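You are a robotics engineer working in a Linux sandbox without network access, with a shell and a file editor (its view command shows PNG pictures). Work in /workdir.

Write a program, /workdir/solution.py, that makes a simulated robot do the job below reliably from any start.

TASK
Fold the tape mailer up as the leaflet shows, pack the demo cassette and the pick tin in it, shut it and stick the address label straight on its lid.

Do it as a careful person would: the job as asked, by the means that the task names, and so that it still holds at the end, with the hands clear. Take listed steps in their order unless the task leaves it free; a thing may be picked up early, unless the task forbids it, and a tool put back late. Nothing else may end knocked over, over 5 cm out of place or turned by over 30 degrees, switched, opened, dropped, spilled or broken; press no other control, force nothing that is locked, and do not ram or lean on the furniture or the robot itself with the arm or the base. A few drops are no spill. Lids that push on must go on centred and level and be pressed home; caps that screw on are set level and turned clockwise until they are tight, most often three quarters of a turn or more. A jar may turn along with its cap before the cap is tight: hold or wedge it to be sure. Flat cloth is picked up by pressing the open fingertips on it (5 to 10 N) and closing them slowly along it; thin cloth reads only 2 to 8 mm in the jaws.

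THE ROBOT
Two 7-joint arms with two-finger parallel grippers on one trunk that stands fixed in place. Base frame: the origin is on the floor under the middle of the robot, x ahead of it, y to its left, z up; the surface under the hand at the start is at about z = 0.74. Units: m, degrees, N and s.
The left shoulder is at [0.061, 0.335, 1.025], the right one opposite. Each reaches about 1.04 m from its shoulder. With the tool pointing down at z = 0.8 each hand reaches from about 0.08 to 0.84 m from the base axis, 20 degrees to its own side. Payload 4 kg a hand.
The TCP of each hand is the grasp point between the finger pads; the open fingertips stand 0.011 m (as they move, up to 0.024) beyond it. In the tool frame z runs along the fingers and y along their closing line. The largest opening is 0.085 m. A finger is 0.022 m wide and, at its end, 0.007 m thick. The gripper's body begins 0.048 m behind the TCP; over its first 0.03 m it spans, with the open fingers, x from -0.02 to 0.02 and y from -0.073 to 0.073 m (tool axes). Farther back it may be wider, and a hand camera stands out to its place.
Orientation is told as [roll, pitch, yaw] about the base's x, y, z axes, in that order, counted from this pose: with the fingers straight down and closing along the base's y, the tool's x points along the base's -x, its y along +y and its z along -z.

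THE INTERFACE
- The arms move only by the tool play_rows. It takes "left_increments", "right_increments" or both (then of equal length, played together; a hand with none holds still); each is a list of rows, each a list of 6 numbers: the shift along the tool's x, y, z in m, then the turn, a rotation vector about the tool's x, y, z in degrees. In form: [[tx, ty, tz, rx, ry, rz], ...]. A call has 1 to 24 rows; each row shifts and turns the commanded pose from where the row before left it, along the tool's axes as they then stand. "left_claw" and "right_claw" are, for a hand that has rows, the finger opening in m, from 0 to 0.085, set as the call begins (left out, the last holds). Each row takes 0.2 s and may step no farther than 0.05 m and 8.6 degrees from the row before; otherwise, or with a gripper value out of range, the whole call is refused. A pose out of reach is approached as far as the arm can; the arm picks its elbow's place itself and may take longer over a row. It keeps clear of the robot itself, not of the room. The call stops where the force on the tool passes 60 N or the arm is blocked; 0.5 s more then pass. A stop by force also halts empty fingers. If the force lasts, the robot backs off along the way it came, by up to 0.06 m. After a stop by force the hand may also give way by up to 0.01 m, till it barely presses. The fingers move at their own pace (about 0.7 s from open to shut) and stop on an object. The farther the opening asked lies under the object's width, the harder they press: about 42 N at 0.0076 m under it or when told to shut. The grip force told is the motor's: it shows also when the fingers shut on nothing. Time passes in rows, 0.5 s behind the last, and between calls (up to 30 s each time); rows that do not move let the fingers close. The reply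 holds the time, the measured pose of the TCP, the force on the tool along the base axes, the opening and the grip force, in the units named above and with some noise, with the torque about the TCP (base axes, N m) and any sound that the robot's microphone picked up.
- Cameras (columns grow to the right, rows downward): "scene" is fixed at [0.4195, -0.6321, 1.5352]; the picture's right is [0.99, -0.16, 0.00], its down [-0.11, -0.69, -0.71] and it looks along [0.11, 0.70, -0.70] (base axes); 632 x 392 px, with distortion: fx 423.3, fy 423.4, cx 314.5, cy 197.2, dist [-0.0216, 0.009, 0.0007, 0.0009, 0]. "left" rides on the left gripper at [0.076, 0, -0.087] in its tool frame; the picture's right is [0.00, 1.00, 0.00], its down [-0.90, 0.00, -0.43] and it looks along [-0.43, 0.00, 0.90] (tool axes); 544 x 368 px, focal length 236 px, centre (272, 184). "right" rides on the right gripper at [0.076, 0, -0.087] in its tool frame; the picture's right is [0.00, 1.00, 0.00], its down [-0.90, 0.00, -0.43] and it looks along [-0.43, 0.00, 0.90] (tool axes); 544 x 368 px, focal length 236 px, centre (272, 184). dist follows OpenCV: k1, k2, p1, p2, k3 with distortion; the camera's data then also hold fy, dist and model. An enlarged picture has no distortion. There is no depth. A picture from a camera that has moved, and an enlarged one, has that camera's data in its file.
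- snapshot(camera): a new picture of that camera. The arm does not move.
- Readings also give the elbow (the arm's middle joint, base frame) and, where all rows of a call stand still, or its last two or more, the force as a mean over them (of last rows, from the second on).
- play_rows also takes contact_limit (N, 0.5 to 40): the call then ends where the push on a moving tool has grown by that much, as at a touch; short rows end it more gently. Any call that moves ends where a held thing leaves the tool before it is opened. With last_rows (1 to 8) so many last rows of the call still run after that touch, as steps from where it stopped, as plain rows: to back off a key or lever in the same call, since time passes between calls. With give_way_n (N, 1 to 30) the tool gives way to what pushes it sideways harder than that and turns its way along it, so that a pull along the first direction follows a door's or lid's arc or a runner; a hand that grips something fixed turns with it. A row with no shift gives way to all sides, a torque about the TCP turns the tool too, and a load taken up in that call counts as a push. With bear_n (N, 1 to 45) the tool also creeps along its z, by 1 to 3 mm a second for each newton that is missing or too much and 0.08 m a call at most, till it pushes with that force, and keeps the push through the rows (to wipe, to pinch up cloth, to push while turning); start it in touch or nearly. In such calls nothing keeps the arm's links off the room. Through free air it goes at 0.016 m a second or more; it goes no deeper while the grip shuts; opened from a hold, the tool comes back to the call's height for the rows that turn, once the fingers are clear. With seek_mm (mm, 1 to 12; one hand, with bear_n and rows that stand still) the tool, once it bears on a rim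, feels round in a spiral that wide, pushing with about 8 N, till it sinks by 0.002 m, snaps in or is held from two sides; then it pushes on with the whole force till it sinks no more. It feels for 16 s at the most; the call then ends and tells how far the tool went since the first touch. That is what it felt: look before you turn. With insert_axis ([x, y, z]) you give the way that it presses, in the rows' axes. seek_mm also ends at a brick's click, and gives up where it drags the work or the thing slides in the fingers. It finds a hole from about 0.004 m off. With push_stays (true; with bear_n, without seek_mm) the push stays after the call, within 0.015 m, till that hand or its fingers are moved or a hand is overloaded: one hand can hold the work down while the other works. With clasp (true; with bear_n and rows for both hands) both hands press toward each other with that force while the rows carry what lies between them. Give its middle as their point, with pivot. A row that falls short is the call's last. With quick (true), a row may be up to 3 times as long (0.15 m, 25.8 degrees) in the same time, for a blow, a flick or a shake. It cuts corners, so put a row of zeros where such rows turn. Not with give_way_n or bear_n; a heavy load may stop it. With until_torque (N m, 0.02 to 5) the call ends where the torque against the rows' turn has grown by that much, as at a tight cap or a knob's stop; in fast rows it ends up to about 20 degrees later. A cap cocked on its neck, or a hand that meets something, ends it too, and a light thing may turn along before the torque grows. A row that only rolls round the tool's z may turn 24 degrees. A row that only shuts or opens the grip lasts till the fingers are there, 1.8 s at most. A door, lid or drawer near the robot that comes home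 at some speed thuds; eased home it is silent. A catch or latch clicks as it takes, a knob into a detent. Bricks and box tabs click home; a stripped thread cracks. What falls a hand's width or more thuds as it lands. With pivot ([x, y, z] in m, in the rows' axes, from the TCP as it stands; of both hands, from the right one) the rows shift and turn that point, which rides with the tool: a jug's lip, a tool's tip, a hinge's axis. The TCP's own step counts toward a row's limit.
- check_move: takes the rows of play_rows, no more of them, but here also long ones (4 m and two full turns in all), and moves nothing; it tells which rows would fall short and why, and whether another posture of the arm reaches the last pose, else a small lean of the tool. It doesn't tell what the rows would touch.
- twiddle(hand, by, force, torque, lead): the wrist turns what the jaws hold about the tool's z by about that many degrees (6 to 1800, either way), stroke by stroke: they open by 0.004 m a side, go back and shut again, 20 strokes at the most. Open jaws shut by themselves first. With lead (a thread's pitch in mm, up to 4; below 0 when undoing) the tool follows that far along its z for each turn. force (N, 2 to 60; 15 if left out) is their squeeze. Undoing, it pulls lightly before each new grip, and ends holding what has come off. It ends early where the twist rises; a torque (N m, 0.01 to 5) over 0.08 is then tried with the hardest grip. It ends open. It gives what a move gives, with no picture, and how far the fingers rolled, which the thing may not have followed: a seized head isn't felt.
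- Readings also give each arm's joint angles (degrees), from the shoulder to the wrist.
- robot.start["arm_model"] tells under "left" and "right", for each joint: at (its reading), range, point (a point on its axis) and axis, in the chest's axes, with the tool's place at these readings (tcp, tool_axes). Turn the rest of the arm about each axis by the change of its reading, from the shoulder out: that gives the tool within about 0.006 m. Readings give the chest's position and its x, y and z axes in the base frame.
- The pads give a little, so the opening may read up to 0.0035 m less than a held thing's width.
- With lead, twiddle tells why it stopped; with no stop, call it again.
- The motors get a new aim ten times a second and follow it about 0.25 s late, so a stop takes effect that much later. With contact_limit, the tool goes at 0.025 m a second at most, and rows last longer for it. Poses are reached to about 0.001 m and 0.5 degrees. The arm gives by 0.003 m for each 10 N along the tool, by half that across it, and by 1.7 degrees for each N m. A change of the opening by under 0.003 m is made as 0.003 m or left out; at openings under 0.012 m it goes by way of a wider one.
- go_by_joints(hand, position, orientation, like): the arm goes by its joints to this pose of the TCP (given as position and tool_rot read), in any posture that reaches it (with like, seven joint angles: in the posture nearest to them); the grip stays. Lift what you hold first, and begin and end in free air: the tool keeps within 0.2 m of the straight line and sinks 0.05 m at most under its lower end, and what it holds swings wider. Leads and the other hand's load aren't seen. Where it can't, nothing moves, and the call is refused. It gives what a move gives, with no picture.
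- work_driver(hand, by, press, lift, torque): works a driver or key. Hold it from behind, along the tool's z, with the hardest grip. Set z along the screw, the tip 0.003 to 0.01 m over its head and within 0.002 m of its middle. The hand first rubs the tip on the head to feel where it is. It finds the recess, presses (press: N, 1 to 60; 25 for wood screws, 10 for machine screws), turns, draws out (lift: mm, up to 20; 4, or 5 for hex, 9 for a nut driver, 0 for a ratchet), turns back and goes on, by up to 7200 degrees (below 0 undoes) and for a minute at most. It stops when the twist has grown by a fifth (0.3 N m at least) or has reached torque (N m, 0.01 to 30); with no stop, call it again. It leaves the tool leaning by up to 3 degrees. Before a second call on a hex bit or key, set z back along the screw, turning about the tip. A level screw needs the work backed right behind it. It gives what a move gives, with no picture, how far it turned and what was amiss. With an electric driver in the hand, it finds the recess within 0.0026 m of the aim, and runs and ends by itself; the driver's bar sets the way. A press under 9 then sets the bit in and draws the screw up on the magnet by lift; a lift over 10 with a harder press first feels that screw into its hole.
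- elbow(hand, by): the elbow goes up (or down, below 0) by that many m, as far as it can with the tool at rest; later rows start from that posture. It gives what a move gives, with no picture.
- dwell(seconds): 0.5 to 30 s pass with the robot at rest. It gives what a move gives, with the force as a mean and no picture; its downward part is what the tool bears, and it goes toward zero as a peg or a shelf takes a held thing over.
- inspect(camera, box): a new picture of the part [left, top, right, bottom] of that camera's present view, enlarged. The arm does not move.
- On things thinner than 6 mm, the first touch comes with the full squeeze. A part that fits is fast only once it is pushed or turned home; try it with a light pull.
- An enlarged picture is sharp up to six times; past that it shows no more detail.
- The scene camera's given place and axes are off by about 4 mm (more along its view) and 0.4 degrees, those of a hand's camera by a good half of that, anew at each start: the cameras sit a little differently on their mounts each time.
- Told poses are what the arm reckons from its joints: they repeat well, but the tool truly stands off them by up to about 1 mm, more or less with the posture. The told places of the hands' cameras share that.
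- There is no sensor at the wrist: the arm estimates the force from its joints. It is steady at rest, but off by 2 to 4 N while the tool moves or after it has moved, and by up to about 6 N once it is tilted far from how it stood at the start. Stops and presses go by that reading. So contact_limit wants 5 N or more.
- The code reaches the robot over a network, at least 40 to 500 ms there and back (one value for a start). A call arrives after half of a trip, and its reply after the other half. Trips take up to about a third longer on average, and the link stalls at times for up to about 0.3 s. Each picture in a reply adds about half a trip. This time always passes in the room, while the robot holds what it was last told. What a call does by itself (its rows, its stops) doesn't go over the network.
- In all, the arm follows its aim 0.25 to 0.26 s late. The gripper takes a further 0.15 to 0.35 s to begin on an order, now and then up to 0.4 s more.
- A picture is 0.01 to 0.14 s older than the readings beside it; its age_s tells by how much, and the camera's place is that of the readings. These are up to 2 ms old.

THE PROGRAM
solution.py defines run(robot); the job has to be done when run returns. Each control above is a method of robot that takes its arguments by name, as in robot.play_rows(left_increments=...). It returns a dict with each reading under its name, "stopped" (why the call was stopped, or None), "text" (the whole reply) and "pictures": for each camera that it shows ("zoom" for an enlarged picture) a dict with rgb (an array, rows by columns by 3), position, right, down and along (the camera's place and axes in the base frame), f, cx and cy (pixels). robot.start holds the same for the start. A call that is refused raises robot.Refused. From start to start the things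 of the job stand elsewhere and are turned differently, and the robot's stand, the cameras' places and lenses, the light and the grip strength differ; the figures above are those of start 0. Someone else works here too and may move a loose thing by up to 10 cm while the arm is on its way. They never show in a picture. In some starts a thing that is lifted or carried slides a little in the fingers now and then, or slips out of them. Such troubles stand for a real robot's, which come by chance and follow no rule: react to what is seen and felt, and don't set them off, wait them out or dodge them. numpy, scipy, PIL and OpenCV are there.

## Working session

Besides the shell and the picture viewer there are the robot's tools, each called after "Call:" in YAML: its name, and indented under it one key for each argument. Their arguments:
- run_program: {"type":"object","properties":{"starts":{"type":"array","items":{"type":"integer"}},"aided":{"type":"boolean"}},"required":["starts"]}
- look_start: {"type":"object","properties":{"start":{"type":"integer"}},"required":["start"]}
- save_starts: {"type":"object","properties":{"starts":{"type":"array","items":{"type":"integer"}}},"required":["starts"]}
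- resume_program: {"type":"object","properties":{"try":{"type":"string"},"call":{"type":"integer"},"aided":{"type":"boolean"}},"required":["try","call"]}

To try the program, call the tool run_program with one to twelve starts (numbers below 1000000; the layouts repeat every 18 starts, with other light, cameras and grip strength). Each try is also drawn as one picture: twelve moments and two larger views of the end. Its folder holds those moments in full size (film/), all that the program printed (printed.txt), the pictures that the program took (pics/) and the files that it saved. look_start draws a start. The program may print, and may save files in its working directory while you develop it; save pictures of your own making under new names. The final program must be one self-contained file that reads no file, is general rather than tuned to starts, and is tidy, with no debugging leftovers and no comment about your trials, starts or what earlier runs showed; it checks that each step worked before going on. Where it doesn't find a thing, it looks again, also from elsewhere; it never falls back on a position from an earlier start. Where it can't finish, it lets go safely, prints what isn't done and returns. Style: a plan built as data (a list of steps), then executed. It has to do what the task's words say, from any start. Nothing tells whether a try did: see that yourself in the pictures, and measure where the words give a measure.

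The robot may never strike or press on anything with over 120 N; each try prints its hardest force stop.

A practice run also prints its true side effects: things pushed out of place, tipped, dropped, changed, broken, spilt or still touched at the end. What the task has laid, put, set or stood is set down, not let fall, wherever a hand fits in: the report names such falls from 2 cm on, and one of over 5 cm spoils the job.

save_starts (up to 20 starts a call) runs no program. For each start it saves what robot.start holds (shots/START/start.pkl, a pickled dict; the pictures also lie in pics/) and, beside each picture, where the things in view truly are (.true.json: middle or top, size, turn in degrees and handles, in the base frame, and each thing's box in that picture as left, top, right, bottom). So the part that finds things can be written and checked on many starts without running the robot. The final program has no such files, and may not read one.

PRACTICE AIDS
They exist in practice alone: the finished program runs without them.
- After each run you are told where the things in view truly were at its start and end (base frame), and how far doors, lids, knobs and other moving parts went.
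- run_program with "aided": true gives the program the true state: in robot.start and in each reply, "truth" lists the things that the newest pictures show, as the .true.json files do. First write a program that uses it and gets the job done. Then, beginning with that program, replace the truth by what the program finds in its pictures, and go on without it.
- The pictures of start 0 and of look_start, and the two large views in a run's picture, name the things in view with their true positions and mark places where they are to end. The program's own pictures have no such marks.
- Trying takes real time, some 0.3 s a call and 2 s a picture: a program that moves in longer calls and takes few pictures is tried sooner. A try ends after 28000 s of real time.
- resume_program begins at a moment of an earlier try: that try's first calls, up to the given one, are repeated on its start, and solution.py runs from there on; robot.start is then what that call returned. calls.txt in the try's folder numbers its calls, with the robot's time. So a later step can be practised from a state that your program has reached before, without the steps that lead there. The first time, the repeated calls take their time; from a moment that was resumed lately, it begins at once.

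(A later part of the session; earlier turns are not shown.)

Call:
run_program:
  starts: [200,201,202,203,204,205,206,207,208,209,210,211]
  aided: false

```text
start 200: the program ran to its end; ended at 710 s after 459 calls; force stops 0; side effects: none; picture: runs/106_start200/film.png
truly, at the start (base frame, m): tape mailer middle [0.472, 0.202, 0.742], turned -119.0 degrees; demo cassette middle [0.554, 0.484, 0.786], turned -57.0 degrees; tape mailer inside top [0.475, 0.2, 0.743], turned -119.0 degrees; pick tin middle [0.496, 0.445, 0.76], turned -57.0 degrees; address label middle [0.497, -0.214, 0.816], turned -98.0 degrees; order board middle [0.529, 0.467, 0.752], turned -57.0 degrees; tape mailer right inner wall middle [0.388, 0.052, 0.742], turned to -0.0 degrees (shut 90.0, open 0.0); tape mailer right wall top middle [0.403, 0.078, 0.742], turned to -0.0 degrees (shut 90.0, open 0.0); tape mailer right outer wall middle [0.418, 0.105, 0.742], turned to -0.0 degrees (shut 90.0, open 0.0); tape mailer right back ear middle [0.488, 0.077, 0.742], turned to -0.0 degrees (shut 90.0, open 0.0); tape mailer right front ear middle [0.357, 0.15, 0.742], turned to 0.0 degrees (shut 90.0, open 0.0); tape mailer left front ear middle [0.455, 0.327, 0.742], turned to -0.0 degrees (shut 90.0, open 0.0); tape mailer left inner wall middle [0.555, 0.352, 0.741], turned to -0.0 degrees (shut 90.0, open 0.0); tape mailer left wall top middle [0.54, 0.326, 0.742], turned to -0.0 degrees (shut 90.0, open 0.0); tape mailer right lid wing middle [0.559, 0.048, 0.742], turned to 0.0 degrees (shut 90.0, open 0.0); tape mailer left outer wall middle [0.525, 0.299, 0.742], turned to 0.0 degrees (shut 90.0, open 0.0)
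truly, at the end (base frame, m): address label middle [0.466, 0.093, 0.796], turned -74.0 degrees; tape mailer right wall top middle [0.448, 0.15, 0.796], turned to 92.5 degrees (shut 90.0, open 0.0); tape mailer left wall top middle [0.493, -0.004, 0.796], turned to 93.0 degrees (shut 90.0, open 0.0); tape mailer right lid wing middle [0.449, 0.142, 0.774], turned to 88.9 degrees (shut 90.0, open 0.0); tape mailer right outer wall middle [0.447, 0.153, 0.769], turned to 89.5 degrees (shut 90.0, open 0.0); tape mailer left lid wing middle [0.49, 0.003, 0.774], turned to 88.9 degrees (shut 90.0, open 0.0); tape mailer left outer wall middle [0.494, -0.007, 0.769], turned to 89.5 degrees (shut 90.0, open 0.0); tape mailer right inner wall middle [0.449, 0.146, 0.77], turned to 86.7 degrees (shut 90.0, open 0.0); tape mailer left inner wall middle [0.492, 0.0, 0.769], turned to 86.2 degrees (shut 90.0, open 0.0); tape mailer lid middle [0.47, 0.073, 0.794], turned to 91.5 degrees (shut 90.0, open 0.0); label feeder middle [0.552, -0.222, 0.777], turned -98.0 degrees; tape mailer back wall middle [0.424, 0.06, 0.769], turned to 91.3 degrees (shut 90.0, open 0.0); tape mailer tuck flap middle [0.515, 0.086, 0.768], turned to 88.0 degrees (shut 90.0, open 0.0); tape mailer front wall middle [0.518, 0.087, 0.769], turned to 89.2 degrees (shut 90.0, open 0.0); order board middle [0.531, 0.467, 0.751], turned -55.0 degrees
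truly, parts that move: tape mailer right inner wall turns from 90 (shut) to 0 (open) degrees: -0 at the start, -0 to 130.4 on the way, 86.7 at the end; tape mailer right wall top turns from 90 (shut) to 0 (open) degrees: -0 at the start, -0 to 95 on the way, 92.5 at the end; tape mailer right outer wall turns from 90 (shut) to 0 (open) degrees: -0 at the start, -0.2 to 90.4 on the way, 89.5 at the end; tape mailer right back ear turns from 90 (shut) to 0 (open) degrees: -0 at the start, -25.6 to 153.5 on the way, 89.4 at the end; tape mailer right front ear turns from 90 (shut) to 0 (open) degrees: 0 at the start, -31.2 to 151.9 on the way, 89.4 at the end; tape mailer left front ear turns from 90 (shut) to 0 (open) degrees: -0 at the start, -31.2 to 158 on the way, 89.4 at the end; tape mailer left inner wall turns from 90 (shut) to 0 (open) degrees: -0 at the start, -0 to 129.3 on the way, 86.2 at the end; tape mailer left wall top turns from 90 (shut) to 0 (open) degrees: -0 at the start, -0.1 to 94.3 on the way, 93 at the end
find the things on the table: out of reach, approached as far as the arm can: row 1 (row 1: joint 6 at its end (1 is at the shoulder); short by 0.021 m and 3.0 degrees)
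The mailer is folded, packed, shut and labelled.

start 201: the program ran to its end; ended at 629 s after 440 calls; force stops 0; side effects: none; picture: runs/106_start201/film.png
truly, at the start (base frame, m): tape mailer middle [0.459, -0.061, 0.741], turned -2.0 degrees; demo cassette middle [0.539, 0.252, 0.786], turned 178.0 degrees; tape mailer inside top [0.459, -0.057, 0.743], turned -2.0 degrees; pick tin middle [0.541, 0.322, 0.76], turned 178.0 degrees; address label middle [0.496, -0.426, 0.816], turned -84.0 degrees; order board middle [0.54, 0.282, 0.751], turned 178.0 degrees; tape mailer tuck flap middle [0.466, 0.161, 0.741], turned to -0.0 degrees (shut 90.0, open 0.0); tape mailer lid middle [0.464, 0.09, 0.741], turned to -0.0 degrees (shut 90.0, open 0.0); tape mailer right lid wing middle [0.555, 0.088, 0.741], turned to 0.0 degrees (shut 90.0, open 0.0); tape mailer left lid wing middle [0.372, 0.093, 0.741], turned to 0.0 degrees (shut 90.0, open 0.0); label feeder middle [0.551, -0.42, 0.777], turned -84.0 degrees; tape mailer back wall middle [0.461, 0.015, 0.741], turned to -0.0 degrees (shut 90.0, open 0.0); tape mailer front wall middle [0.456, -0.137, 0.741], turned to 0.0 degrees (shut 90.0, open 0.0); tape mailer right back ear middle [0.562, 0.011, 0.741], turned to 0.0 degrees (shut 90.0, open 0.0); tape mailer right front ear middle [0.557, -0.139, 0.741], turned to -0.0 degrees (shut 90.0, open 0.0); tape mailer left back ear middle [0.36, 0.017, 0.741], turned to 0.0 degrees (shut 90.0, open 0.0)
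truly, at the end (base frame, m): address label middle [0.498, -0.068, 0.796], turned -83.0 degrees; tape mailer right wall top middle [0.488, -0.007, 0.796], turned to 93.0 degrees (shut 90.0, open 0.0); tape mailer left wall top middle [0.513, -0.165, 0.796], turned to 91.4 degrees (shut 90.0, open 0.0); tape mailer right lid wing middle [0.488, -0.014, 0.774], turned to 88.9 degrees (shut 90.0, open 0.0); tape mailer right outer wall middle [0.487, -0.003, 0.769], turned to 89.5 degrees (shut 90.0, open 0.0); tape mailer left lid wing middle [0.51, -0.158, 0.774], turned to 88.9 degrees (shut 90.0, open 0.0); tape mailer left outer wall middle [0.513, -0.168, 0.769], turned to 89.5 degrees (shut 90.0, open 0.0); tape mailer right inner wall middle [0.488, -0.01, 0.769], turned to 86.2 degrees (shut 90.0, open 0.0); tape mailer left inner wall middle [0.512, -0.161, 0.77], turned to 87.8 degrees (shut 90.0, open 0.0); tape mailer lid middle [0.5, -0.086, 0.794], turned to 91.5 degrees (shut 90.0, open 0.0); tape mailer back wall middle [0.452, -0.093, 0.769], turned to 91.3 degrees (shut 90.0, open 0.0); label feeder middle [0.551, -0.42, 0.777], turned -84.0 degrees; tape mailer tuck flap middle [0.546, -0.079, 0.768], turned to 88.0 degrees (shut 90.0, open 0.0); tape mailer front wall middle [0.549, -0.078, 0.769], turned to 89.2 degrees (shut 90.0, open 0.0); order board middle [0.54, 0.282, 0.751], turned 178.0 degrees; mailer leaflet middle [0.869, 0.003, 0.873], turned -101.0 degrees
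truly, parts that move: tape mailer tuck flap turns from 90 (shut) to 0 (open) degrees: -0 at the start, -0 to 116.5 on the way, 88 at the end; tape mailer lid turns from 90 (shut) to 0 (open) degrees: -0 at the start, -4.6 to 91.5 on the way, 91.5 at the end; tape mailer right lid wing turns from 90 (shut) to 0 (open) degrees: 0 at the start, 0 to 150.8 on the way, 88.9 at the end; tape mailer left lid wing turns from 90 (shut) to 0 (open) degrees: 0 at the start, 0 to 150 on the way, 88.9 at the end; tape mailer back wall turns from 90 (shut) to 0 (open) degrees: -0 at the start, -0.1 to 146.7 on the way, 91.3 at the end; tape mailer front wall turns from 90 (shut) to 0 (open) degrees: 0 at the start, 0 to 145.3 on the way, 89.2 at the end; tape mailer right back ear turns from 90 (shut) to 0 (open) degrees: 0 at the start, -23.7 to 154.3 on the way, 89.4 at the end; tape mailer right front ear turns from 90 (shut) to 0 (open) degrees: -0 at the start, -24.9 to 150 on the way, 89.4 at the end
The mailer is folded, packed, shut and labelled.

start 202: the program ran to its end; ended at 737 s after 455 calls; force stops 0; side effects: none; picture: runs/106_start202/film.png
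truly, at the start (base frame, m): tape mailer middle [0.48, -0.055, 0.741], turned -170.0 degrees; demo cassette middle [0.425, 0.204, 0.786], turned 134.0 degrees; tape mailer inside top [0.481, -0.059, 0.743], turned -170.0 degrees; pick tin middle [0.476, 0.252, 0.76], turned 134.0 degrees; address label middle [0.495, -0.438, 0.816], turned -86.0 degrees; order board middle [0.447, 0.225, 0.751], turned 134.0 degrees; tape mailer right back ear middle [0.393, -0.146, 0.741], turned to 0.0 degrees (shut 90.0, open 0.0); tape mailer right lid wing middle [0.415, -0.22, 0.741], turned to 0.0 degrees (shut 90.0, open 0.0); tape mailer back wall middle [0.493, -0.131, 0.741], turned to -0.0 degrees (shut 90.0, open 0.0); tape mailer lid middle [0.506, -0.204, 0.741], turned to -0.0 degrees (shut 90.0, open 0.0); tape mailer right outer wall middle [0.371, -0.074, 0.741], turned to -0.0 degrees (shut 90.0, open 0.0); tape mailer right wall top middle [0.34, -0.079, 0.741], turned to -0.0 degrees (shut 90.0, open 0.0); tape mailer tuck flap middle [0.518, -0.274, 0.741], turned to -0.0 degrees (shut 90.0, open 0.0); tape mailer right inner wall middle [0.311, -0.084, 0.741], turned to -0.0 degrees (shut 90.0, open 0.0); tape mailer front wall middle [0.467, 0.02, 0.741], turned to 0.0 degrees (shut 90.0, open 0.0); tape mailer right front ear middle [0.367, 0.002, 0.741], turned to -0.0 degrees (shut 90.0, open 0.0)
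truly, at the end (base frame, m): address label middle [0.485, -0.103, 0.796], turned -82.0 degrees; tape mailer left wall top middle [0.501, -0.201, 0.796], turned to 92.6 degrees (shut 90.0, open 0.0); tape mailer right wall top middle [0.475, -0.042, 0.797], turned to 90.2 degrees (shut 90.0, open 0.0); tape mailer left lid wing middle [0.498, -0.193, 0.774], turned to 88.9 degrees (shut 90.0, open 0.0); tape mailer left outer wall middle [0.501, -0.204, 0.769], turned to 89.5 degrees (shut 90.0, open 0.0); tape mailer right lid wing middle [0.475, -0.05, 0.774], turned to 88.9 degrees (shut 90.0, open 0.0); tape mailer right outer wall middle [0.474, -0.039, 0.769], turned to 89.5 degrees (shut 90.0, open 0.0); tape mailer left inner wall middle [0.5, -0.197, 0.77], turned to 86.7 degrees (shut 90.0, open 0.0); tape mailer right inner wall middle [0.475, -0.046, 0.77], turned to 89.1 degrees (shut 90.0, open 0.0); tape mailer lid middle [0.487, -0.122, 0.794], turned to 91.5 degrees (shut 90.0, open 0.0); label feeder middle [0.549, -0.434, 0.777], turned -86.0 degrees; tape mailer back wall middle [0.44, -0.129, 0.769], turned to 91.3 degrees (shut 90.0, open 0.0); tape mailer tuck flap middle [0.533, -0.114, 0.768], turned to 88.0 degrees (shut 90.0, open 0.0); tape mailer front wall middle [0.536, -0.113, 0.769], turned to 89.2 degrees (shut 90.0, open 0.0); order board middle [0.447, 0.225, 0.751], turned 134.0 degrees; mailer leaflet middle [0.817, 0.035, 0.873], turned -76.0 degrees
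truly, parts that move: tape mailer right back ear turns from 90 (shut) to 0 (open) degrees: 0 at the start, -23.4 to 152.5 on the way, 89.4 at the end; tape mailer right lid wing turns from 90 (shut) to 0 (open) degrees: 0 at the start, 0 to 150.8 on the way, 88.9 at the end; tape mailer back wall turns from 90 (shut) to 0 (open) degrees: -0 at the start, -0 to 146.6 on the way, 91.3 at the end; tape mailer lid turns from 90 (shut) to 0 (open) degrees: -0 at the start, -4.1 to 91.5 on the way, 91.5 at the end; tape mailer right outer wall turns from 90 (shut) to 0 (open) degrees: -0 at the start, -0.1 to 90.5 on the way, 89.5 at the end; tape mailer right wall top turns from 90 (shut) to 0 (open) degrees: -0 at the start, -0.2 to 94.1 on the way, 90.2 at the end; tape mailer tuck flap turns from 90 (shut) to 0 (open) degrees: -0 at the start, -0 to 118.5 on the way, 88 at the end; tape mailer right inner wall turns from 90 (shut) to 0 (open) degrees: -0 at the start, -0 to 136.5 on the way, 89.1 at the end
The mailer is folded, packed, shut and labelled.

start 203: the program ran to its end; ended at 724 s after 455 calls; force stops 0; side effects: none; picture: runs/106_start203/film.png
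truly, at the start (base frame, m): tape mailer middle [0.489, 0.198, 0.741], turned -128.0 degrees; demo cassette middle [0.524, 0.427, 0.786], turned -116.0 degrees; tape mailer inside top [0.492, 0.196, 0.743], turned -128.0 degrees; pick tin middle [0.461, 0.457, 0.76], turned -116.0 degrees; address label middle [0.522, -0.27, 0.816], turned -59.0 degrees; tape mailer right back ear middle [0.485, 0.072, 0.741], turned to 0.0 degrees (shut 90.0, open 0.0); tape mailer right lid wing middle [0.551, 0.032, 0.741], turned to 0.0 degrees (shut 90.0, open 0.0); tape mailer right inner wall middle [0.383, 0.063, 0.741], turned to -0.0 degrees (shut 90.0, open 0.0); tape mailer right wall top middle [0.401, 0.087, 0.741], turned to -0.0 degrees (shut 90.0, open 0.0); tape mailer right outer wall middle [0.42, 0.111, 0.741], turned to -0.0 degrees (shut 90.0, open 0.0); tape mailer lid middle [0.608, 0.104, 0.741], turned to -0.0 degrees (shut 90.0, open 0.0); tape mailer back wall middle [0.549, 0.151, 0.741], turned to -0.0 degrees (shut 90.0, open 0.0); label feeder middle [0.569, -0.241, 0.777], turned -59.0 degrees; tape mailer right front ear middle [0.368, 0.165, 0.741], turned to -0.0 degrees (shut 90.0, open 0.0); order board middle [0.497, 0.44, 0.751], turned -116.0 degrees; tape mailer tuck flap middle [0.664, 0.06, 0.741], turned to -0.0 degrees (shut 90.0, open 0.0)
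truly, at the end (base frame, m): address label middle [0.504, 0.068, 0.796], turned -83.0 degrees; tape mailer right wall top middle [0.495, 0.129, 0.796], turned to 92.7 degrees (shut 90.0, open 0.0); tape mailer left wall top middle [0.518, -0.03, 0.797], turned to 89.9 degrees (shut 90.0, open 0.0); tape mailer right lid wing middle [0.495, 0.121, 0.774], turned to 88.9 degrees (shut 90.0, open 0.0); tape mailer right outer wall middle [0.494, 0.132, 0.769], turned to 89.5 degrees (shut 90.0, open 0.0); tape mailer left lid wing middle [0.516, -0.023, 0.774], turned to 88.9 degrees (shut 90.0, open 0.0); tape mailer left outer wall middle [0.518, -0.034, 0.769], turned to 89.5 degrees (shut 90.0, open 0.0); tape mailer right inner wall middle [0.496, 0.125, 0.769], turned to 86.5 degrees (shut 90.0, open 0.0); tape mailer left inner wall middle [0.517, -0.026, 0.77], turned to 89.3 degrees (shut 90.0, open 0.0); label feeder middle [0.569, -0.241, 0.777], turned -59.0 degrees; tape mailer lid middle [0.506, 0.049, 0.794], turned to 91.5 degrees (shut 90.0, open 0.0); tape mailer back wall middle [0.459, 0.042, 0.769], turned to 91.3 degrees (shut 90.0, open 0.0); tape mailer tuck flap middle [0.552, 0.056, 0.768], turned to 88.0 degrees (shut 90.0, open 0.0); tape mailer front wall middle [0.555, 0.056, 0.769], turned to 89.2 degrees (shut 90.0, open 0.0); order board middle [0.497, 0.44, 0.751], turned -116.0 degrees; mailer leaflet middle [0.882, 0.111, 0.873], turned -84.0 degrees
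truly, parts that move: tape mailer right back ear turns from 90 (shut) to 0 (open) degrees: 0 at the start, -23.8 to 152.4 on the way, 89.4 at the end; tape mailer right lid wing turns from 90 (shut) to 0 (open) degrees: 0 at the start, 0 to 149.1 on the way, 88.9 at the end; tape mailer right inner wall turns from 90 (shut) to 0 (open) degrees: -0 at the start, -0 to 129.4 on the way, 86.5 at the end; tape mailer right wall top turns from 90 (shut) to 0 (open) degrees: -0 at the start, -0 to 95.2 on the way, 92.7 at the end; tape mailer right outer wall turns from 90 (shut) to 0 (open) degrees: -0 at the start, -0.2 to 90.5 on the way, 89.5 at the end; tape mailer lid turns from 90 (shut) to 0 (open) degrees: -0 at the start, -4.3 to 91.5 on the way, 91.5 at the end; tape mailer back wall turns from 90 (shut) to 0 (open) degrees: -0 at the start, -0 to 146.7 on the way, 91.3 at the end; tape mailer right front ear turns from 90 (shut) to 0 (open) degrees: -0 at the start, -28.2 to 150.3 on the way, 89.4 at the end
The mailer is folded, packed, shut and labelled.

start 204: the program ran to its end; ended at 710 s after 482 calls; force stops 0; side effects: none; picture: runs/106_start204/film.png
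truly, at the start (base frame, m): tape mailer middle [0.624, 0.094, 0.742], turned -90.0 degrees; demo cassette middle [0.581, 0.36, 0.786], turned -95.0 degrees; tape mailer inside top [0.628, 0.094, 0.743], turned -90.0 degrees; pick tin middle [0.512, 0.366, 0.76], turned -95.0 degrees; address label middle [0.582, -0.218, 0.816], turned -81.0 degrees; order board middle [0.552, 0.363, 0.752], turned -95.0 degrees; tape mailer left inner wall middle [0.625, 0.266, 0.742], turned to 0.0 degrees (shut 90.0, open 0.0); tape mailer left front ear middle [0.549, 0.196, 0.742], turned to -0.0 degrees (shut 90.0, open 0.0); tape mailer left wall top middle [0.625, 0.236, 0.742], turned to -0.0 degrees (shut 90.0, open 0.0); tape mailer left outer wall middle [0.625, 0.205, 0.742], turned to -0.0 degrees (shut 90.0, open 0.0); tape mailer right front ear middle [0.548, -0.006, 0.742], turned to 0.0 degrees (shut 90.0, open 0.0); label feeder middle [0.636, -0.209, 0.777], turned -81.0 degrees; tape mailer right inner wall middle [0.622, -0.078, 0.742], turned to 0.0 degrees (shut 90.0, open 0.0); tape mailer right wall top middle [0.622, -0.048, 0.742], turned to -0.0 degrees (shut 90.0, open 0.0); tape mailer right outer wall middle [0.623, -0.017, 0.742], turned to -0.0 degrees (shut 90.0, open 0.0); tape mailer left back ear middle [0.7, 0.195, 0.742], turned to -0.0 degrees (shut 90.0, open 0.0)
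truly, at the end (base frame, m): address label middle [0.49, 0.064, 0.796], turned -82.0 degrees; tape mailer right wall top middle [0.481, 0.125, 0.796], turned to 93.2 degrees (shut 90.0, open 0.0); tape mailer left wall top middle [0.507, -0.034, 0.796], turned to 91.7 degrees (shut 90.0, open 0.0); tape mailer right lid wing middle [0.482, 0.117, 0.774], turned to 88.9 degrees (shut 90.0, open 0.0); tape mailer right outer wall middle [0.481, 0.128, 0.769], turned to 89.5 degrees (shut 90.0, open 0.0); tape mailer left lid wing middle [0.505, -0.026, 0.774], turned to 88.9 degrees (shut 90.0, open 0.0); tape mailer left outer wall middle [0.507, -0.037, 0.769], turned to 89.5 degrees (shut 90.0, open 0.0); tape mailer right inner wall middle [0.482, 0.121, 0.769], turned to 86.1 degrees (shut 90.0, open 0.0); tape mailer left inner wall middle [0.506, -0.03, 0.77], turned to 87.6 degrees (shut 90.0, open 0.0); tape mailer lid middle [0.494, 0.046, 0.794], turned to 91.5 degrees (shut 90.0, open 0.0); label feeder middle [0.636, -0.209, 0.777], turned -81.0 degrees; tape mailer back wall middle [0.446, 0.038, 0.769], turned to 91.3 degrees (shut 90.0, open 0.0); tape mailer tuck flap middle [0.54, 0.053, 0.768], turned to 88.0 degrees (shut 90.0, open 0.0); tape mailer front wall middle [0.543, 0.053, 0.769], turned to 89.2 degrees (shut 90.0, open 0.0); order board middle [0.548, 0.36, 0.751], turned -98.0 degrees
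truly, parts that move: tape mailer left inner wall turns from 90 (shut) to 0 (open) degrees: 0 at the start, -0.1 to 138 on the way, 87.6 at the end; tape mailer left front ear turns from 90 (shut) to 0 (open) degrees: -0 at the start, -24.7 to 159.4 on the way, 89.4 at the end; tape mailer left wall top turns from 90 (shut) to 0 (open) degrees: -0 at the start, -0.1 to 94.5 on the way, 91.7 at the end; tape mailer left outer wall turns from 90 (shut) to 0 (open) degrees: -0 at the start, -0.7 to 90.5 on the way, 89.5 at the end; tape mailer right front ear turns from 90 (shut) to 0 (open) degrees: 0 at the start, -24.7 to 150.1 on the way, 89.4 at the end; tape mailer right inner wall turns from 90 (shut) to 0 (open) degrees: 0 at the start, 0 to 137.1 on the way, 86.1 at the end; tape mailer right wall top turns from 90 (shut) to 0 (open) degrees: -0 at the start, -0.2 to 94.8 on the way, 93.2 at the end; tape mailer right outer wall turns from 90 (shut) to 0 (open) degrees: -0 at the start, -0.2 to 90.7 on the way, 89.5 at the end
pack the pick tin: the left jaws read 0.0 mm
The mailer is folded, packed, shut and labelled.

start 205: the program ran to its end; ended at 820 s after 488 calls; force stops 0; side effects: none; picture: runs/106_start205/film.png
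truly, at the start (base frame, m): tape mailer middle [0.492, 0.166, 0.742], turned -120.0 degrees; demo cassette middle [0.459, 0.408, 0.786], turned 100.0 degrees; tape mailer inside top [0.495, 0.164, 0.743], turned -120.0 degrees; pick tin middle [0.528, 0.419, 0.76], turned 100.0 degrees; address label middle [0.499, -0.192, 0.816], turned -114.0 degrees; tape mailer right inner wall middle [0.406, 0.017, 0.742], turned to -0.0 degrees (shut 90.0, open 0.0); tape mailer right wall top middle [0.421, 0.043, 0.742], turned to -0.0 degrees (shut 90.0, open 0.0); order board middle [0.488, 0.412, 0.752], turned 100.0 degrees; tape mailer right outer wall middle [0.436, 0.07, 0.742], turned to -0.0 degrees (shut 90.0, open 0.0); tape mailer right front ear middle [0.376, 0.116, 0.742], turned to 0.0 degrees (shut 90.0, open 0.0); tape mailer right back ear middle [0.506, 0.041, 0.742], turned to -0.0 degrees (shut 90.0, open 0.0); tape mailer left front ear middle [0.478, 0.291, 0.742], turned to -0.0 degrees (shut 90.0, open 0.0); tape mailer left inner wall middle [0.578, 0.314, 0.742], turned to -0.0 degrees (shut 90.0, open 0.0); tape mailer left wall top middle [0.563, 0.288, 0.742], turned to -0.0 degrees (shut 90.0, open 0.0); tape mailer left outer wall middle [0.548, 0.262, 0.742], turned to -0.0 degrees (shut 90.0, open 0.0); tape mailer front wall middle [0.426, 0.204, 0.742], turned to 0.0 degrees (shut 90.0, open 0.0)
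truly, at the end (base frame, m): address label middle [0.516, 0.066, 0.796], turned -82.0 degrees; tape mailer right wall top middle [0.507, 0.127, 0.796], turned to 92.7 degrees (shut 90.0, open 0.0); tape mailer left wall top middle [0.531, -0.031, 0.796], turned to 91.5 degrees (shut 90.0, open 0.0); tape mailer right lid wing middle [0.507, 0.119, 0.774], turned to 88.9 degrees (shut 90.0, open 0.0); tape mailer right outer wall middle [0.507, 0.131, 0.769], turned to 89.5 degrees (shut 90.0, open 0.0); tape mailer left lid wing middle [0.529, -0.024, 0.774], turned to 88.9 degrees (shut 90.0, open 0.0); tape mailer right inner wall middle [0.508, 0.124, 0.769], turned to 86.6 degrees (shut 90.0, open 0.0); tape mailer left outer wall middle [0.532, -0.035, 0.769], turned to 89.5 degrees (shut 90.0, open 0.0); tape mailer left inner wall middle [0.531, -0.027, 0.77], turned to 87.7 degrees (shut 90.0, open 0.0); label feeder middle [0.549, -0.215, 0.777], turned -114.0 degrees; tape mailer lid middle [0.519, 0.048, 0.794], turned to 91.5 degrees (shut 90.0, open 0.0); tape mailer back wall middle [0.471, 0.041, 0.769], turned to 91.3 degrees (shut 90.0, open 0.0); tape mailer tuck flap middle [0.565, 0.055, 0.768], turned to 88.0 degrees (shut 90.0, open 0.0); tape mailer front wall middle [0.568, 0.056, 0.769], turned to 89.2 degrees (shut 90.0, open 0.0); order board middle [0.494, 0.413, 0.751], turned 99.0 degrees; mailer leaflet middle [0.86, 0.178, 0.873], turned -76.0 degrees
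truly, parts that move: tape mailer right inner wall turns from 90 (shut) to 0 (open) degrees: -0 at the start, -0 to 132.9 on the way, 86.6 at the end; tape mailer right wall top turns from 90 (shut) to 0 (open) degrees: -0 at the start, -0 to 95.2 on the way, 92.7 at the end; tape mailer right outer wall turns from 90 (shut) to 0 (open) degrees: -0 at the start, -0.2 to 90.5 on the way, 89.5 at the end; tape mailer right front ear turns from 90 (shut) to 0 (open) degrees: 0 at the start, -28.3 to 152.5 on the way, 89.4 at the end; tape mailer right back ear turns from 90 (shut) to 0 (open) degrees: -0 at the start, -25.9 to 151.7 on the way, 89.4 at the end; tape mailer left front ear turns from 90 (shut) to 0 (open) degrees: -0 at the start, -28.3 to 160.7 on the way, 89.4 at the end; tape mailer left inner wall turns from 90 (shut) to 0 (open) degrees: -0 at the start, -0 to 134.2 on the way, 87.7 at the end; tape mailer left wall top turns from 90 (shut) to 0 (open) degrees: -0 at the start, -0.1 to 94 on the way, 91.5 at the end
The mailer is folded, packed, shut and labelled.

start 206: the program ran to its end; ended at 840 s after 479 calls; force stops 0; side effects: none; picture: runs/106_start206/film.png
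truly, at the start (base frame, m): tape mailer middle [0.634, -0.029, 0.741], turned -89.0 degrees; demo cassette middle [0.735, 0.334, 0.786], turned 46.0 degrees; tape mailer inside top [0.638, -0.029, 0.743], turned -89.0 degrees; pick tin middle [0.785, 0.284, 0.76], turned 46.0 degrees; address label middle [0.589, -0.359, 0.816], turned -82.0 degrees; tape mailer right front ear middle [0.561, -0.131, 0.741], turned to -0.0 degrees (shut 90.0, open 0.0); tape mailer front wall middle [0.558, -0.03, 0.741], turned to 0.0 degrees (shut 90.0, open 0.0); tape mailer left inner wall middle [0.632, 0.143, 0.741], turned to -0.0 degrees (shut 90.0, open 0.0); tape mailer right outer wall middle [0.636, -0.14, 0.741], turned to -0.0 degrees (shut 90.0, open 0.0); tape mailer left front ear middle [0.558, 0.071, 0.741], turned to -0.0 degrees (shut 90.0, open 0.0); tape mailer right wall top middle [0.636, -0.171, 0.741], turned to -0.0 degrees (shut 90.0, open 0.0); tape mailer left wall top middle [0.632, 0.113, 0.741], turned to -0.0 degrees (shut 90.0, open 0.0); tape mailer right inner wall middle [0.637, -0.201, 0.741], turned to -0.0 degrees (shut 90.0, open 0.0); tape mailer left outer wall middle [0.633, 0.082, 0.741], turned to -0.0 degrees (shut 90.0, open 0.0); label feeder middle [0.644, -0.351, 0.777], turned -82.0 degrees; order board middle [0.757, 0.313, 0.751], turned 46.0 degrees
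truly, at the end (base frame, m): address label middle [0.545, 0.009, 0.796], turned -89.0 degrees; tape mailer left wall top middle [0.548, -0.09, 0.796], turned to 91.1 degrees (shut 90.0, open 0.0); tape mailer right wall top middle [0.542, 0.07, 0.797], turned to 90.2 degrees (shut 90.0, open 0.0); tape mailer left lid wing middle [0.547, -0.082, 0.774], turned to 88.9 degrees (shut 90.0, open 0.0); tape mailer right lid wing middle [0.541, 0.062, 0.774], turned to 88.9 degrees (shut 90.0, open 0.0); tape mailer right outer wall middle [0.542, 0.073, 0.769], turned to 89.5 degrees (shut 90.0, open 0.0); tape mailer left outer wall middle [0.548, -0.094, 0.769], turned to 89.5 degrees (shut 90.0, open 0.0); tape mailer right inner wall middle [0.542, 0.066, 0.77], turned to 89.1 degrees (shut 90.0, open 0.0); tape mailer left inner wall middle [0.548, -0.086, 0.77], turned to 88.2 degrees (shut 90.0, open 0.0); tape mailer lid middle [0.545, -0.01, 0.794], turned to 91.5 degrees (shut 90.0, open 0.0); tape mailer back wall middle [0.497, -0.012, 0.769], turned to 91.3 degrees (shut 90.0, open 0.0); tape mailer tuck flap middle [0.591, -0.008, 0.768], turned to 88.0 degrees (shut 90.0, open 0.0); tape mailer front wall middle [0.594, -0.008, 0.769], turned to 89.2 degrees (shut 90.0, open 0.0); label feeder middle [0.644, -0.351, 0.777], turned -82.0 degrees; order board middle [0.757, 0.313, 0.751], turned 46.0 degrees
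truly, parts that move: tape mailer right front ear turns from 90 (shut) to 0 (open) degrees: -0 at the start, -24.7 to 150.3 on the way, 89.4 at the end; tape mailer front wall turns from 90 (shut) to 0 (open) degrees: 0 at the start, 0 to 145.2 on the way, 89.2 at the end; tape mailer left inner wall turns from 90 (shut) to 0 (open) degrees: -0 at the start, -0 to 136.5 on the way, 88.2 at the end; tape mailer right outer wall turns from 90 (shut) to 0 (open) degrees: -0 at the start, -0.2 to 90.4 on the way, 89.5 at the end; tape mailer left front ear turns from 90 (shut) to 0 (open) degrees: -0 at the start, -24.7 to 160.6 on the way, 89.4 at the end; tape mailer right wall top turns from 90 (shut) to 0 (open) degrees: -0 at the start, -0 to 94.7 on the way, 90.2 at the end; tape mailer left wall top turns from 90 (shut) to 0 (open) degrees: -0 at the start, -0 to 94.3 on the way, 91.1 at the end; tape mailer right inner wall turns from 90 (shut) to 0 (open) degrees: -0 at the start, -0 to 136.5 on the way, 89.1 at the end
The mailer is folded, packed, shut and labelled.

start 207: the program ran to its end; ended at 807 s after 451 calls; force stops 0; side effects: none; picture: runs/106_start207/film.png
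truly, at the start (base frame, m): tape mailer middle [0.494, 0.085, 0.741], turned 153.0 degrees; demo cassette middle [0.575, 0.369, 0.786], turned 9.0 degrees; tape mailer inside top [0.492, 0.082, 0.743], turned 153.0 degrees; pick tin middle [0.587, 0.3, 0.76], turned 9.0 degrees; address label middle [0.46, -0.27, 0.816], turned -75.0 degrees; order board middle [0.58, 0.339, 0.751], turned 9.0 degrees; tape mailer lid middle [0.426, -0.05, 0.741], turned to -0.0 degrees (shut 90.0, open 0.0); tape mailer tuck flap middle [0.393, -0.113, 0.741], turned to -0.0 degrees (shut 90.0, open 0.0); tape mailer left lid wing middle [0.507, -0.091, 0.741], turned to 0.0 degrees (shut 90.0, open 0.0); label feeder middle [0.513, -0.256, 0.777], turned -75.0 degrees; tape mailer back wall middle [0.46, 0.017, 0.741], turned to -0.0 degrees (shut 90.0, open 0.0); tape mailer left back ear middle [0.55, -0.027, 0.741], turned to 0.0 degrees (shut 90.0, open 0.0); tape mailer right lid wing middle [0.344, -0.008, 0.741], turned to 0.0 degrees (shut 90.0, open 0.0); tape mailer right front ear middle [0.438, 0.198, 0.741], turned to -0.0 degrees (shut 90.0, open 0.0); tape mailer right back ear middle [0.37, 0.064, 0.741], turned to 0.0 degrees (shut 90.0, open 0.0); tape mailer left outer wall middle [0.593, 0.035, 0.741], turned to -0.0 degrees (shut 90.0, open 0.0)
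truly, at the end (base frame, m): address label middle [0.488, 0.052, 0.796], turned -82.0 degrees; tape mailer right wall top middle [0.479, 0.113, 0.796], turned to 92.1 degrees (shut 90.0, open 0.0); tape mailer left wall top middle [0.503, -0.045, 0.796], turned to 92.5 degrees (shut 90.0, open 0.0); tape mailer right lid wing middle [0.479, 0.105, 0.774], turned to 88.9 degrees (shut 90.0, open 0.0); tape mailer right outer wall middle [0.478, 0.116, 0.769], turned to 89.5 degrees (shut 90.0, open 0.0); tape mailer left lid wing middle [0.501, -0.038, 0.774], turned to 88.9 degrees (shut 90.0, open 0.0); tape mailer left outer wall middle [0.504, -0.049, 0.769], turned to 89.5 degrees (shut 90.0, open 0.0); tape mailer right inner wall middle [0.479, 0.109, 0.77], turned to 87.1 degrees (shut 90.0, open 0.0); tape mailer left inner wall middle [0.503, -0.042, 0.77], turned to 86.8 degrees (shut 90.0, open 0.0); label feeder middle [0.513, -0.256, 0.777], turned -75.0 degrees; tape mailer lid middle [0.491, 0.034, 0.794], turned to 91.5 degrees (shut 90.0, open 0.0); tape mailer back wall middle [0.443, 0.026, 0.769], turned to 91.3 degrees (shut 90.0, open 0.0); tape mailer tuck flap middle [0.537, 0.041, 0.768], turned to 88.0 degrees (shut 90.0, open 0.0); tape mailer front wall middle [0.54, 0.041, 0.769], turned to 89.2 degrees (shut 90.0, open 0.0); order board middle [0.58, 0.339, 0.751], turned 9.0 degrees
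truly, parts that move: tape mailer lid turns from 90 (shut) to 0 (open) degrees: -0 at the start, -4.1 to 91.5 on the way, 91.5 at the end; tape mailer tuck flap turns from 90 (shut) to 0 (open) degrees: -0 at the start, -0 to 114.1 on the way, 88 at the end; tape mailer left lid wing turns from 90 (shut) to 0 (open) degrees: 0 at the start, 0 to 150 on the way, 88.9 at the end; tape mailer back wall turns from 90 (shut) to 0 (open) degrees: -0 at the start, -0 to 146.5 on the way, 91.3 at the end; tape mailer left back ear turns from 90 (shut) to 0 (open) degrees: 0 at the start, -23.3 to 163.8 on the way, 89.4 at the end; tape mailer right lid wing turns from 90 (shut) to 0 (open) degrees: 0 at the start, 0 to 150.3 on the way, 88.9 at the end; tape mailer right front ear turns from 90 (shut) to 0 (open) degrees: -0 at the start, -22.5 to 149.5 on the way, 89.4 at the end; tape mailer right back ear turns from 90 (shut) to 0 (open) degrees: 0 at the start, -23.3 to 153.6 on the way, 89.4 at the end
The mailer is folded, packed, shut and labelled.

start 208: the program ran to its end; ended at 731 s after 483 calls; force stops 0; side effects: none; picture: runs/106_start208/film.png
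truly, at the start (base frame, m): tape mailer middle [0.61, 0.083, 0.741], turned -29.0 degrees; demo cassette middle [0.588, 0.497, 0.786], turned 75.0 degrees; tape mailer inside top [0.612, 0.087, 0.743], turned -29.0 degrees; pick tin middle [0.655, 0.478, 0.76], turned 75.0 degrees; address label middle [0.63, -0.231, 0.816], turned -75.0 degrees; tape mailer left front ear middle [0.485, 0.067, 0.741], turned to -0.0 degrees (shut 90.0, open 0.0); tape mailer front wall middle [0.573, 0.017, 0.741], turned to 0.0 degrees (shut 90.0, open 0.0); order board middle [0.617, 0.489, 0.751], turned 75.0 degrees; tape mailer left lid wing middle [0.603, 0.26, 0.741], turned to 0.0 degrees (shut 90.0, open 0.0); tape mailer left back ear middle [0.558, 0.198, 0.741], turned to 0.0 degrees (shut 90.0, open 0.0); tape mailer right front ear middle [0.662, -0.031, 0.741], turned to -0.0 degrees (shut 90.0, open 0.0); tape mailer left outer wall middle [0.513, 0.137, 0.741], turned to -0.0 degrees (shut 90.0, open 0.0); tape mailer left wall top middle [0.486, 0.152, 0.741], turned to -0.0 degrees (shut 90.0, open 0.0); tape mailer left inner wall middle [0.46, 0.167, 0.741], turned to -0.0 degrees (shut 90.0, open 0.0); label feeder middle [0.683, -0.217, 0.777], turned -75.0 degrees; tape mailer tuck flap middle [0.718, 0.278, 0.741], turned to -0.0 degrees (shut 90.0, open 0.0)
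truly, at the end (base frame, m): address label middle [0.545, 0.033, 0.796], turned -91.0 degrees; tape mailer right wall top middle [0.544, 0.094, 0.796], turned to 91.6 degrees (shut 90.0, open 0.0); tape mailer left wall top middle [0.547, -0.067, 0.797], turned to 90.0 degrees (shut 90.0, open 0.0); tape mailer right lid wing middle [0.543, 0.086, 0.774], turned to 88.9 degrees (shut 90.0, open 0.0); tape mailer right outer wall middle [0.544, 0.097, 0.769], turned to 89.5 degrees (shut 90.0, open 0.0); tape mailer left lid wing middle [0.546, -0.059, 0.774], turned to 88.9 degrees (shut 90.0, open 0.0); tape mailer left outer wall middle [0.547, -0.07, 0.769], turned to 89.5 degrees (shut 90.0, open 0.0); tape mailer right inner wall middle [0.544, 0.09, 0.77], turned to 87.6 degrees (shut 90.0, open 0.0); tape mailer left inner wall middle [0.547, -0.063, 0.77], turned to 89.2 degrees (shut 90.0, open 0.0); tape mailer lid middle [0.545, 0.014, 0.794], turned to 91.5 degrees (shut 90.0, open 0.0); label feeder middle [0.683, -0.217, 0.777], turned -75.0 degrees; tape mailer back wall middle [0.497, 0.013, 0.769], turned to 91.3 degrees (shut 90.0, open 0.0); tape mailer tuck flap middle [0.592, 0.014, 0.768], turned to 88.0 degrees (shut 90.0, open 0.0); tape mailer front wall middle [0.595, 0.014, 0.769], turned to 89.2 degrees (shut 90.0, open 0.0); order board middle [0.617, 0.489, 0.751], turned 75.0 degrees
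truly, parts that move: tape mailer left front ear turns from 90 (shut) to 0 (open) degrees: -0 at the start, -21 to 157.1 on the way, 89.4 at the end; tape mailer front wall turns from 90 (shut) to 0 (open) degrees: 0 at the start, 0 to 143.9 on the way, 89.2 at the end; tape mailer left lid wing turns from 90 (shut) to 0 (open) degrees: 0 at the start, 0 to 145.6 on the way, 88.9 at the end; tape mailer left back ear turns from 90 (shut) to 0 (open) degrees: 0 at the start, -22.9 to 161.7 on the way, 89.4 at the end; tape mailer right front ear turns from 90 (shut) to 0 (open) degrees: -0 at the start, -21 to 150.9 on the way, 89.4 at the end; tape mailer left outer wall turns from 90 (shut) to 0 (open) degrees: -0 at the start, -1.2 to 90.5 on the way, 89.5 at the end; tape mailer left wall top turns from 90 (shut) to 0 (open) degrees: -0 at the start, -0 to 91.3 on the way, 90 at the end; tape mailer left inner wall turns from 90 (shut) to 0 (open) degrees: -0 at the start, -0 to 137.9 on the way, 89.2 at the end
The mailer is folded, packed, shut and labelled.

start 209: the program ran to its end; ended at 733 s after 486 calls; force stops 0; side effects: none; picture: runs/106_start209/film.png
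truly, at the start (base frame, m): tape mailer middle [0.574, 0.072, 0.741], turned -59.0 degrees; demo cassette middle [0.581, 0.373, 0.786], turned -129.0 degrees; tape mailer inside top [0.577, 0.075, 0.743], turned -59.0 degrees; pick tin middle [0.526, 0.417, 0.76], turned -129.0 degrees; address label middle [0.559, -0.276, 0.816], turned -74.0 degrees; tape mailer right front ear middle [0.562, -0.053, 0.741], turned to -0.0 degrees (shut 90.0, open 0.0); label feeder middle [0.612, -0.26, 0.777], turned -74.0 degrees; tape mailer right wall top middle [0.647, -0.049, 0.741], turned to -0.0 degrees (shut 90.0, open 0.0); tape mailer right outer wall middle [0.631, -0.022, 0.741], turned to -0.0 degrees (shut 90.0, open 0.0); tape mailer right inner wall middle [0.663, -0.074, 0.741], turned to -0.0 degrees (shut 90.0, open 0.0); tape mailer front wall middle [0.509, 0.033, 0.741], turned to 0.0 degrees (shut 90.0, open 0.0); order board middle [0.557, 0.392, 0.751], turned -129.0 degrees; tape mailer right back ear middle [0.69, 0.025, 0.741], turned to 0.0 degrees (shut 90.0, open 0.0); tape mailer left front ear middle [0.457, 0.12, 0.741], turned to -0.0 degrees (shut 90.0, open 0.0); tape mailer back wall middle [0.639, 0.112, 0.741], turned to -0.0 degrees (shut 90.0, open 0.0); tape mailer left inner wall middle [0.484, 0.219, 0.741], turned to -0.0 degrees (shut 90.0, open 0.0)
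truly, at the end (base frame, m): address label middle [0.518, 0.066, 0.796], turned -82.0 degrees; tape mailer right wall top middle [0.508, 0.127, 0.796], turned to 92.5 degrees (shut 90.0, open 0.0); tape mailer left wall top middle [0.532, -0.032, 0.796], turned to 93.2 degrees (shut 90.0, open 0.0); tape mailer right lid wing middle [0.508, 0.119, 0.774], turned to 88.9 degrees (shut 90.0, open 0.0); tape mailer right outer wall middle [0.507, 0.13, 0.769], turned to 89.5 degrees (shut 90.0, open 0.0); tape mailer left lid wing middle [0.53, -0.024, 0.774], turned to 88.9 degrees (shut 90.0, open 0.0); tape mailer left outer wall middle [0.533, -0.035, 0.769], turned to 89.5 degrees (shut 90.0, open 0.0); tape mailer right inner wall middle [0.508, 0.123, 0.77], turned to 86.8 degrees (shut 90.0, open 0.0); tape mailer left inner wall middle [0.532, -0.028, 0.769], turned to 86.1 degrees (shut 90.0, open 0.0); tape mailer lid middle [0.52, 0.048, 0.794], turned to 91.5 degrees (shut 90.0, open 0.0); label feeder middle [0.612, -0.26, 0.777], turned -74.0 degrees; tape mailer back wall middle [0.472, 0.04, 0.769], turned to 91.3 degrees (shut 90.0, open 0.0); tape mailer tuck flap middle [0.566, 0.055, 0.768], turned to 88.0 degrees (shut 90.0, open 0.0); tape mailer front wall middle [0.569, 0.055, 0.769], turned to 89.2 degrees (shut 90.0, open 0.0); order board middle [0.557, 0.392, 0.751], turned -129.0 degrees
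truly, parts that move: tape mailer right front ear turns from 90 (shut) to 0 (open) degrees: -0 at the start, -27 to 146.9 on the way, 89.4 at the end; tape mailer right wall top turns from 90 (shut) to 0 (open) degrees: -0 at the start, -0 to 95 on the way, 92.5 at the end; tape mailer right outer wall turns from 90 (shut) to 0 (open) degrees: -0 at the start, -0.2 to 90.4 on the way, 89.5 at the end; tape mailer right inner wall turns from 90 (shut) to 0 (open) degrees: -0 at the start, -0 to 135.4 on the way, 86.8 at the end; tape mailer front wall turns from 90 (shut) to 0 (open) degrees: 0 at the start, 0 to 146 on the way, 89.2 at the end; tape mailer right back ear turns from 90 (shut) to 0 (open) degrees: 0 at the start, -22.5 to 152.1 on the way, 89.4 at the end; tape mailer left front ear turns from 90 (shut) to 0 (open) degrees: -0 at the start, -27 to 158.4 on the way, 89.4 at the end; tape mailer back wall turns from 90 (shut) to 0 (open) degrees: -0 at the start, -0 to 146.2 on the way, 91.3 at the end
The mailer is folded, packed, shut and labelled.

start 210: the program ran to its end; ended at 766 s after 514 calls; force stops 0; side effects: none; picture: runs/106_start210/film.png
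truly, at the start (base frame, m): tape mailer middle [0.462, 0.031, 0.741], turned -149.0 degrees; demo cassette middle [0.48, 0.243, 0.786], turned 166.0 degrees; tape mailer inside top [0.464, 0.027, 0.743], turned -149.0 degrees; pick tin middle [0.496, 0.312, 0.76], turned 166.0 degrees; address label middle [0.378, -0.294, 0.816], turned -87.0 degrees; tape mailer right back ear middle [0.414, -0.086, 0.741], turned to 0.0 degrees (shut 90.0, open 0.0); tape mailer right lid wing middle [0.462, -0.147, 0.741], turned to 0.0 degrees (shut 90.0, open 0.0); tape mailer back wall middle [0.502, -0.035, 0.741], turned to -0.0 degrees (shut 90.0, open 0.0); tape mailer lid middle [0.54, -0.099, 0.741], turned to -0.0 degrees (shut 90.0, open 0.0); tape mailer right outer wall middle [0.367, -0.027, 0.741], turned to -0.0 degrees (shut 90.0, open 0.0); tape mailer right wall top middle [0.34, -0.043, 0.741], turned to -0.0 degrees (shut 90.0, open 0.0); order board middle [0.487, 0.273, 0.751], turned 166.0 degrees; label feeder middle [0.433, -0.291, 0.777], turned -87.0 degrees; tape mailer right inner wall middle [0.315, -0.058, 0.741], turned to -0.0 degrees (shut 90.0, open 0.0); tape mailer tuck flap middle [0.577, -0.16, 0.741], turned to -0.0 degrees (shut 90.0, open 0.0); tape mailer left lid wing middle [0.619, -0.052, 0.741], turned to 0.0 degrees (shut 90.0, open 0.0)
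truly, at the end (base frame, m): address label middle [0.555, -0.041, 0.796], turned -81.0 degrees; tape mailer right wall top middle [0.544, 0.02, 0.796], turned to 91.6 degrees (shut 90.0, open 0.0); tape mailer left wall top middle [0.572, -0.138, 0.797], turned to 90.3 degrees (shut 90.0, open 0.0); tape mailer right lid wing middle [0.545, 0.012, 0.774], turned to 88.9 degrees (shut 90.0, open 0.0); tape mailer right outer wall middle [0.544, 0.023, 0.769], turned to 89.5 degrees (shut 90.0, open 0.0); tape mailer left lid wing middle [0.57, -0.13, 0.774], turned to 88.9 degrees (shut 90.0, open 0.0); tape mailer left outer wall middle [0.573, -0.141, 0.769], turned to 89.5 degrees (shut 90.0, open 0.0); tape mailer right inner wall middle [0.545, 0.016, 0.77], turned to 87.6 degrees (shut 90.0, open 0.0); tape mailer left inner wall middle [0.572, -0.134, 0.77], turned to 89.0 degrees (shut 90.0, open 0.0); tape mailer lid middle [0.558, -0.059, 0.794], turned to 91.5 degrees (shut 90.0, open 0.0); label feeder middle [0.433, -0.291, 0.777], turned -87.0 degrees; tape mailer back wall middle [0.511, -0.067, 0.769], turned to 91.3 degrees (shut 90.0, open 0.0); tape mailer tuck flap middle [0.604, -0.051, 0.768], turned to 88.0 degrees (shut 90.0, open 0.0); tape mailer front wall middle [0.607, -0.05, 0.769], turned to 89.2 degrees (shut 90.0, open 0.0); order board middle [0.487, 0.273, 0.751], turned 166.0 degrees; mailer leaflet middle [0.841, -0.063, 0.873], turned -99.0 degrees
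truly, parts that move: tape mailer right back ear turns from 90 (shut) to 0 (open) degrees: 0 at the start, -23.3 to 149.1 on the way, 89.4 at the end; tape mailer right lid wing turns from 90 (shut) to 0 (open) degrees: 0 at the start, 0 to 149.3 on the way, 88.9 at the end; tape mailer back wall turns from 90 (shut) to 0 (open) degrees: -0 at the start, -0.1 to 146.5 on the way, 91.3 at the end; tape mailer lid turns from 90 (shut) to 0 (open) degrees: -0 at the start, -6.1 to 91.5 on the way, 91.5 at the end; tape mailer right outer wall turns from 90 (shut) to 0 (open) degrees: -0 at the start, -0.1 to 90.5 on the way, 89.5 at the end; tape mailer right wall top turns from 90 (shut) to 0 (open) degrees: -0 at the start, -0.8 to 95 on the way, 91.6 at the end; tape mailer right inner wall turns from 90 (shut) to 0 (open) degrees: -0 at the start, -0 to 137.4 on the way, 87.6 at the end; tape mailer tuck flap turns from 90 (shut) to 0 (open) degrees: -0 at the start, -0 to 114.8 on the way, 88 at the end
The mailer is folded, packed, shut and labelled.

start 211: the program ran to its end; ended at 780 s after 476 calls; force stops 0; side effects: none; picture: runs/106_start211/film.png
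truly, at the start (base frame, m): tape mailer middle [0.628, -0.043, 0.741], turned -22.0 degrees; demo cassette middle [0.564, 0.286, 0.786], turned -143.0 degrees; tape mailer inside top [0.629, -0.039, 0.743], turned -22.0 degrees; pick tin middle [0.522, 0.341, 0.76], turned -143.0 degrees; address label middle [0.56, -0.225, 0.816], turned -106.0 degrees; label feeder middle [0.613, -0.241, 0.777], turned -106.0 degrees; order board middle [0.546, 0.309, 0.751], turned -143.0 degrees; tape mailer left lid wing middle [0.599, 0.132, 0.741], turned to 0.0 degrees (shut 90.0, open 0.0); tape mailer left front ear middle [0.506, -0.075, 0.741], turned to -0.0 degrees (shut 90.0, open 0.0); tape mailer front wall middle [0.599, -0.114, 0.741], turned to 0.0 degrees (shut 90.0, open 0.0); tape mailer left back ear middle [0.562, 0.064, 0.741], turned to 0.0 degrees (shut 90.0, open 0.0); tape mailer left inner wall middle [0.468, 0.021, 0.741], turned to -0.0 degrees (shut 90.0, open 0.0); tape mailer left wall top middle [0.496, 0.01, 0.741], turned to -0.0 degrees (shut 90.0, open 0.0); tape mailer right front ear middle [0.693, -0.15, 0.741], turned to -0.0 degrees (shut 90.0, open 0.0); tape mailer tuck flap middle [0.71, 0.164, 0.741], turned to -0.0 degrees (shut 90.0, open 0.0); tape mailer left outer wall middle [0.525, -0.002, 0.741], turned to -0.0 degrees (shut 90.0, open 0.0)
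truly, at the end (base frame, m): address label middle [0.492, 0.041, 0.796], turned -81.0 degrees; tape mailer right wall top middle [0.482, 0.102, 0.796], turned to 93.1 degrees (shut 90.0, open 0.0); tape mailer left wall top middle [0.507, -0.057, 0.797], turned to 90.1 degrees (shut 90.0, open 0.0); tape mailer right lid wing middle [0.482, 0.094, 0.774], turned to 88.9 degrees (shut 90.0, open 0.0); tape mailer right outer wall middle [0.481, 0.105, 0.769], turned to 89.5 degrees (shut 90.0, open 0.0); tape mailer left lid wing middle [0.505, -0.049, 0.774], turned to 88.9 degrees (shut 90.0, open 0.0); tape mailer left outer wall middle [0.508, -0.06, 0.769], turned to 89.5 degrees (shut 90.0, open 0.0); tape mailer right inner wall middle [0.483, 0.098, 0.769], turned to 86.1 degrees (shut 90.0, open 0.0); tape mailer left inner wall middle [0.507, -0.053, 0.77], turned to 89.2 degrees (shut 90.0, open 0.0); tape mailer lid middle [0.494, 0.023, 0.794], turned to 91.5 degrees (shut 90.0, open 0.0); label feeder middle [0.613, -0.241, 0.777], turned -106.0 degrees; tape mailer back wall middle [0.447, 0.015, 0.769], turned to 91.3 degrees (shut 90.0, open 0.0); tape mailer tuck flap middle [0.541, 0.03, 0.768], turned to 88.0 degrees (shut 90.0, open 0.0); tape mailer front wall middle [0.543, 0.03, 0.769], turned to 89.2 degrees (shut 90.0, open 0.0); order board middle [0.546, 0.309, 0.751], turned -143.0 degrees
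truly, parts that move: tape mailer left lid wing turns from 90 (shut) to 0 (open) degrees: 0 at the start, 0 to 149.9 on the way, 88.9 at the end; tape mailer left front ear turns from 90 (shut) to 0 (open) degrees: -0 at the start, -25.8 to 158 on the way, 89.4 at the end; tape mailer front wall turns from 90 (shut) to 0 (open) degrees: 0 at the start, 0 to 145.6 on the way, 89.2 at the end; tape mailer left back ear turns from 90 (shut) to 0 (open) degrees: 0 at the start, -22.8 to 165 on the way, 89.4 at the end; tape mailer left inner wall turns from 90 (shut) to 0 (open) degrees: -0 at the start, -0 to 137.5 on the way, 89.2 at the end; tape mailer left wall top turns from 90 (shut) to 0 (open) degrees: -0 at the start, -0.5 to 92.4 on the way, 90.1 at the end; tape mailer right front ear turns from 90 (shut) to 0 (open) degrees: -0 at the start, -25.8 to 150.5 on the way, 89.4 at the end; tape mailer tuck flap turns from 90 (shut) to 0 (open) degrees: -0 at the start, -0 to 114.6 on the way, 88 at the end
The mailer is folded, packed, shut and labelled.
```

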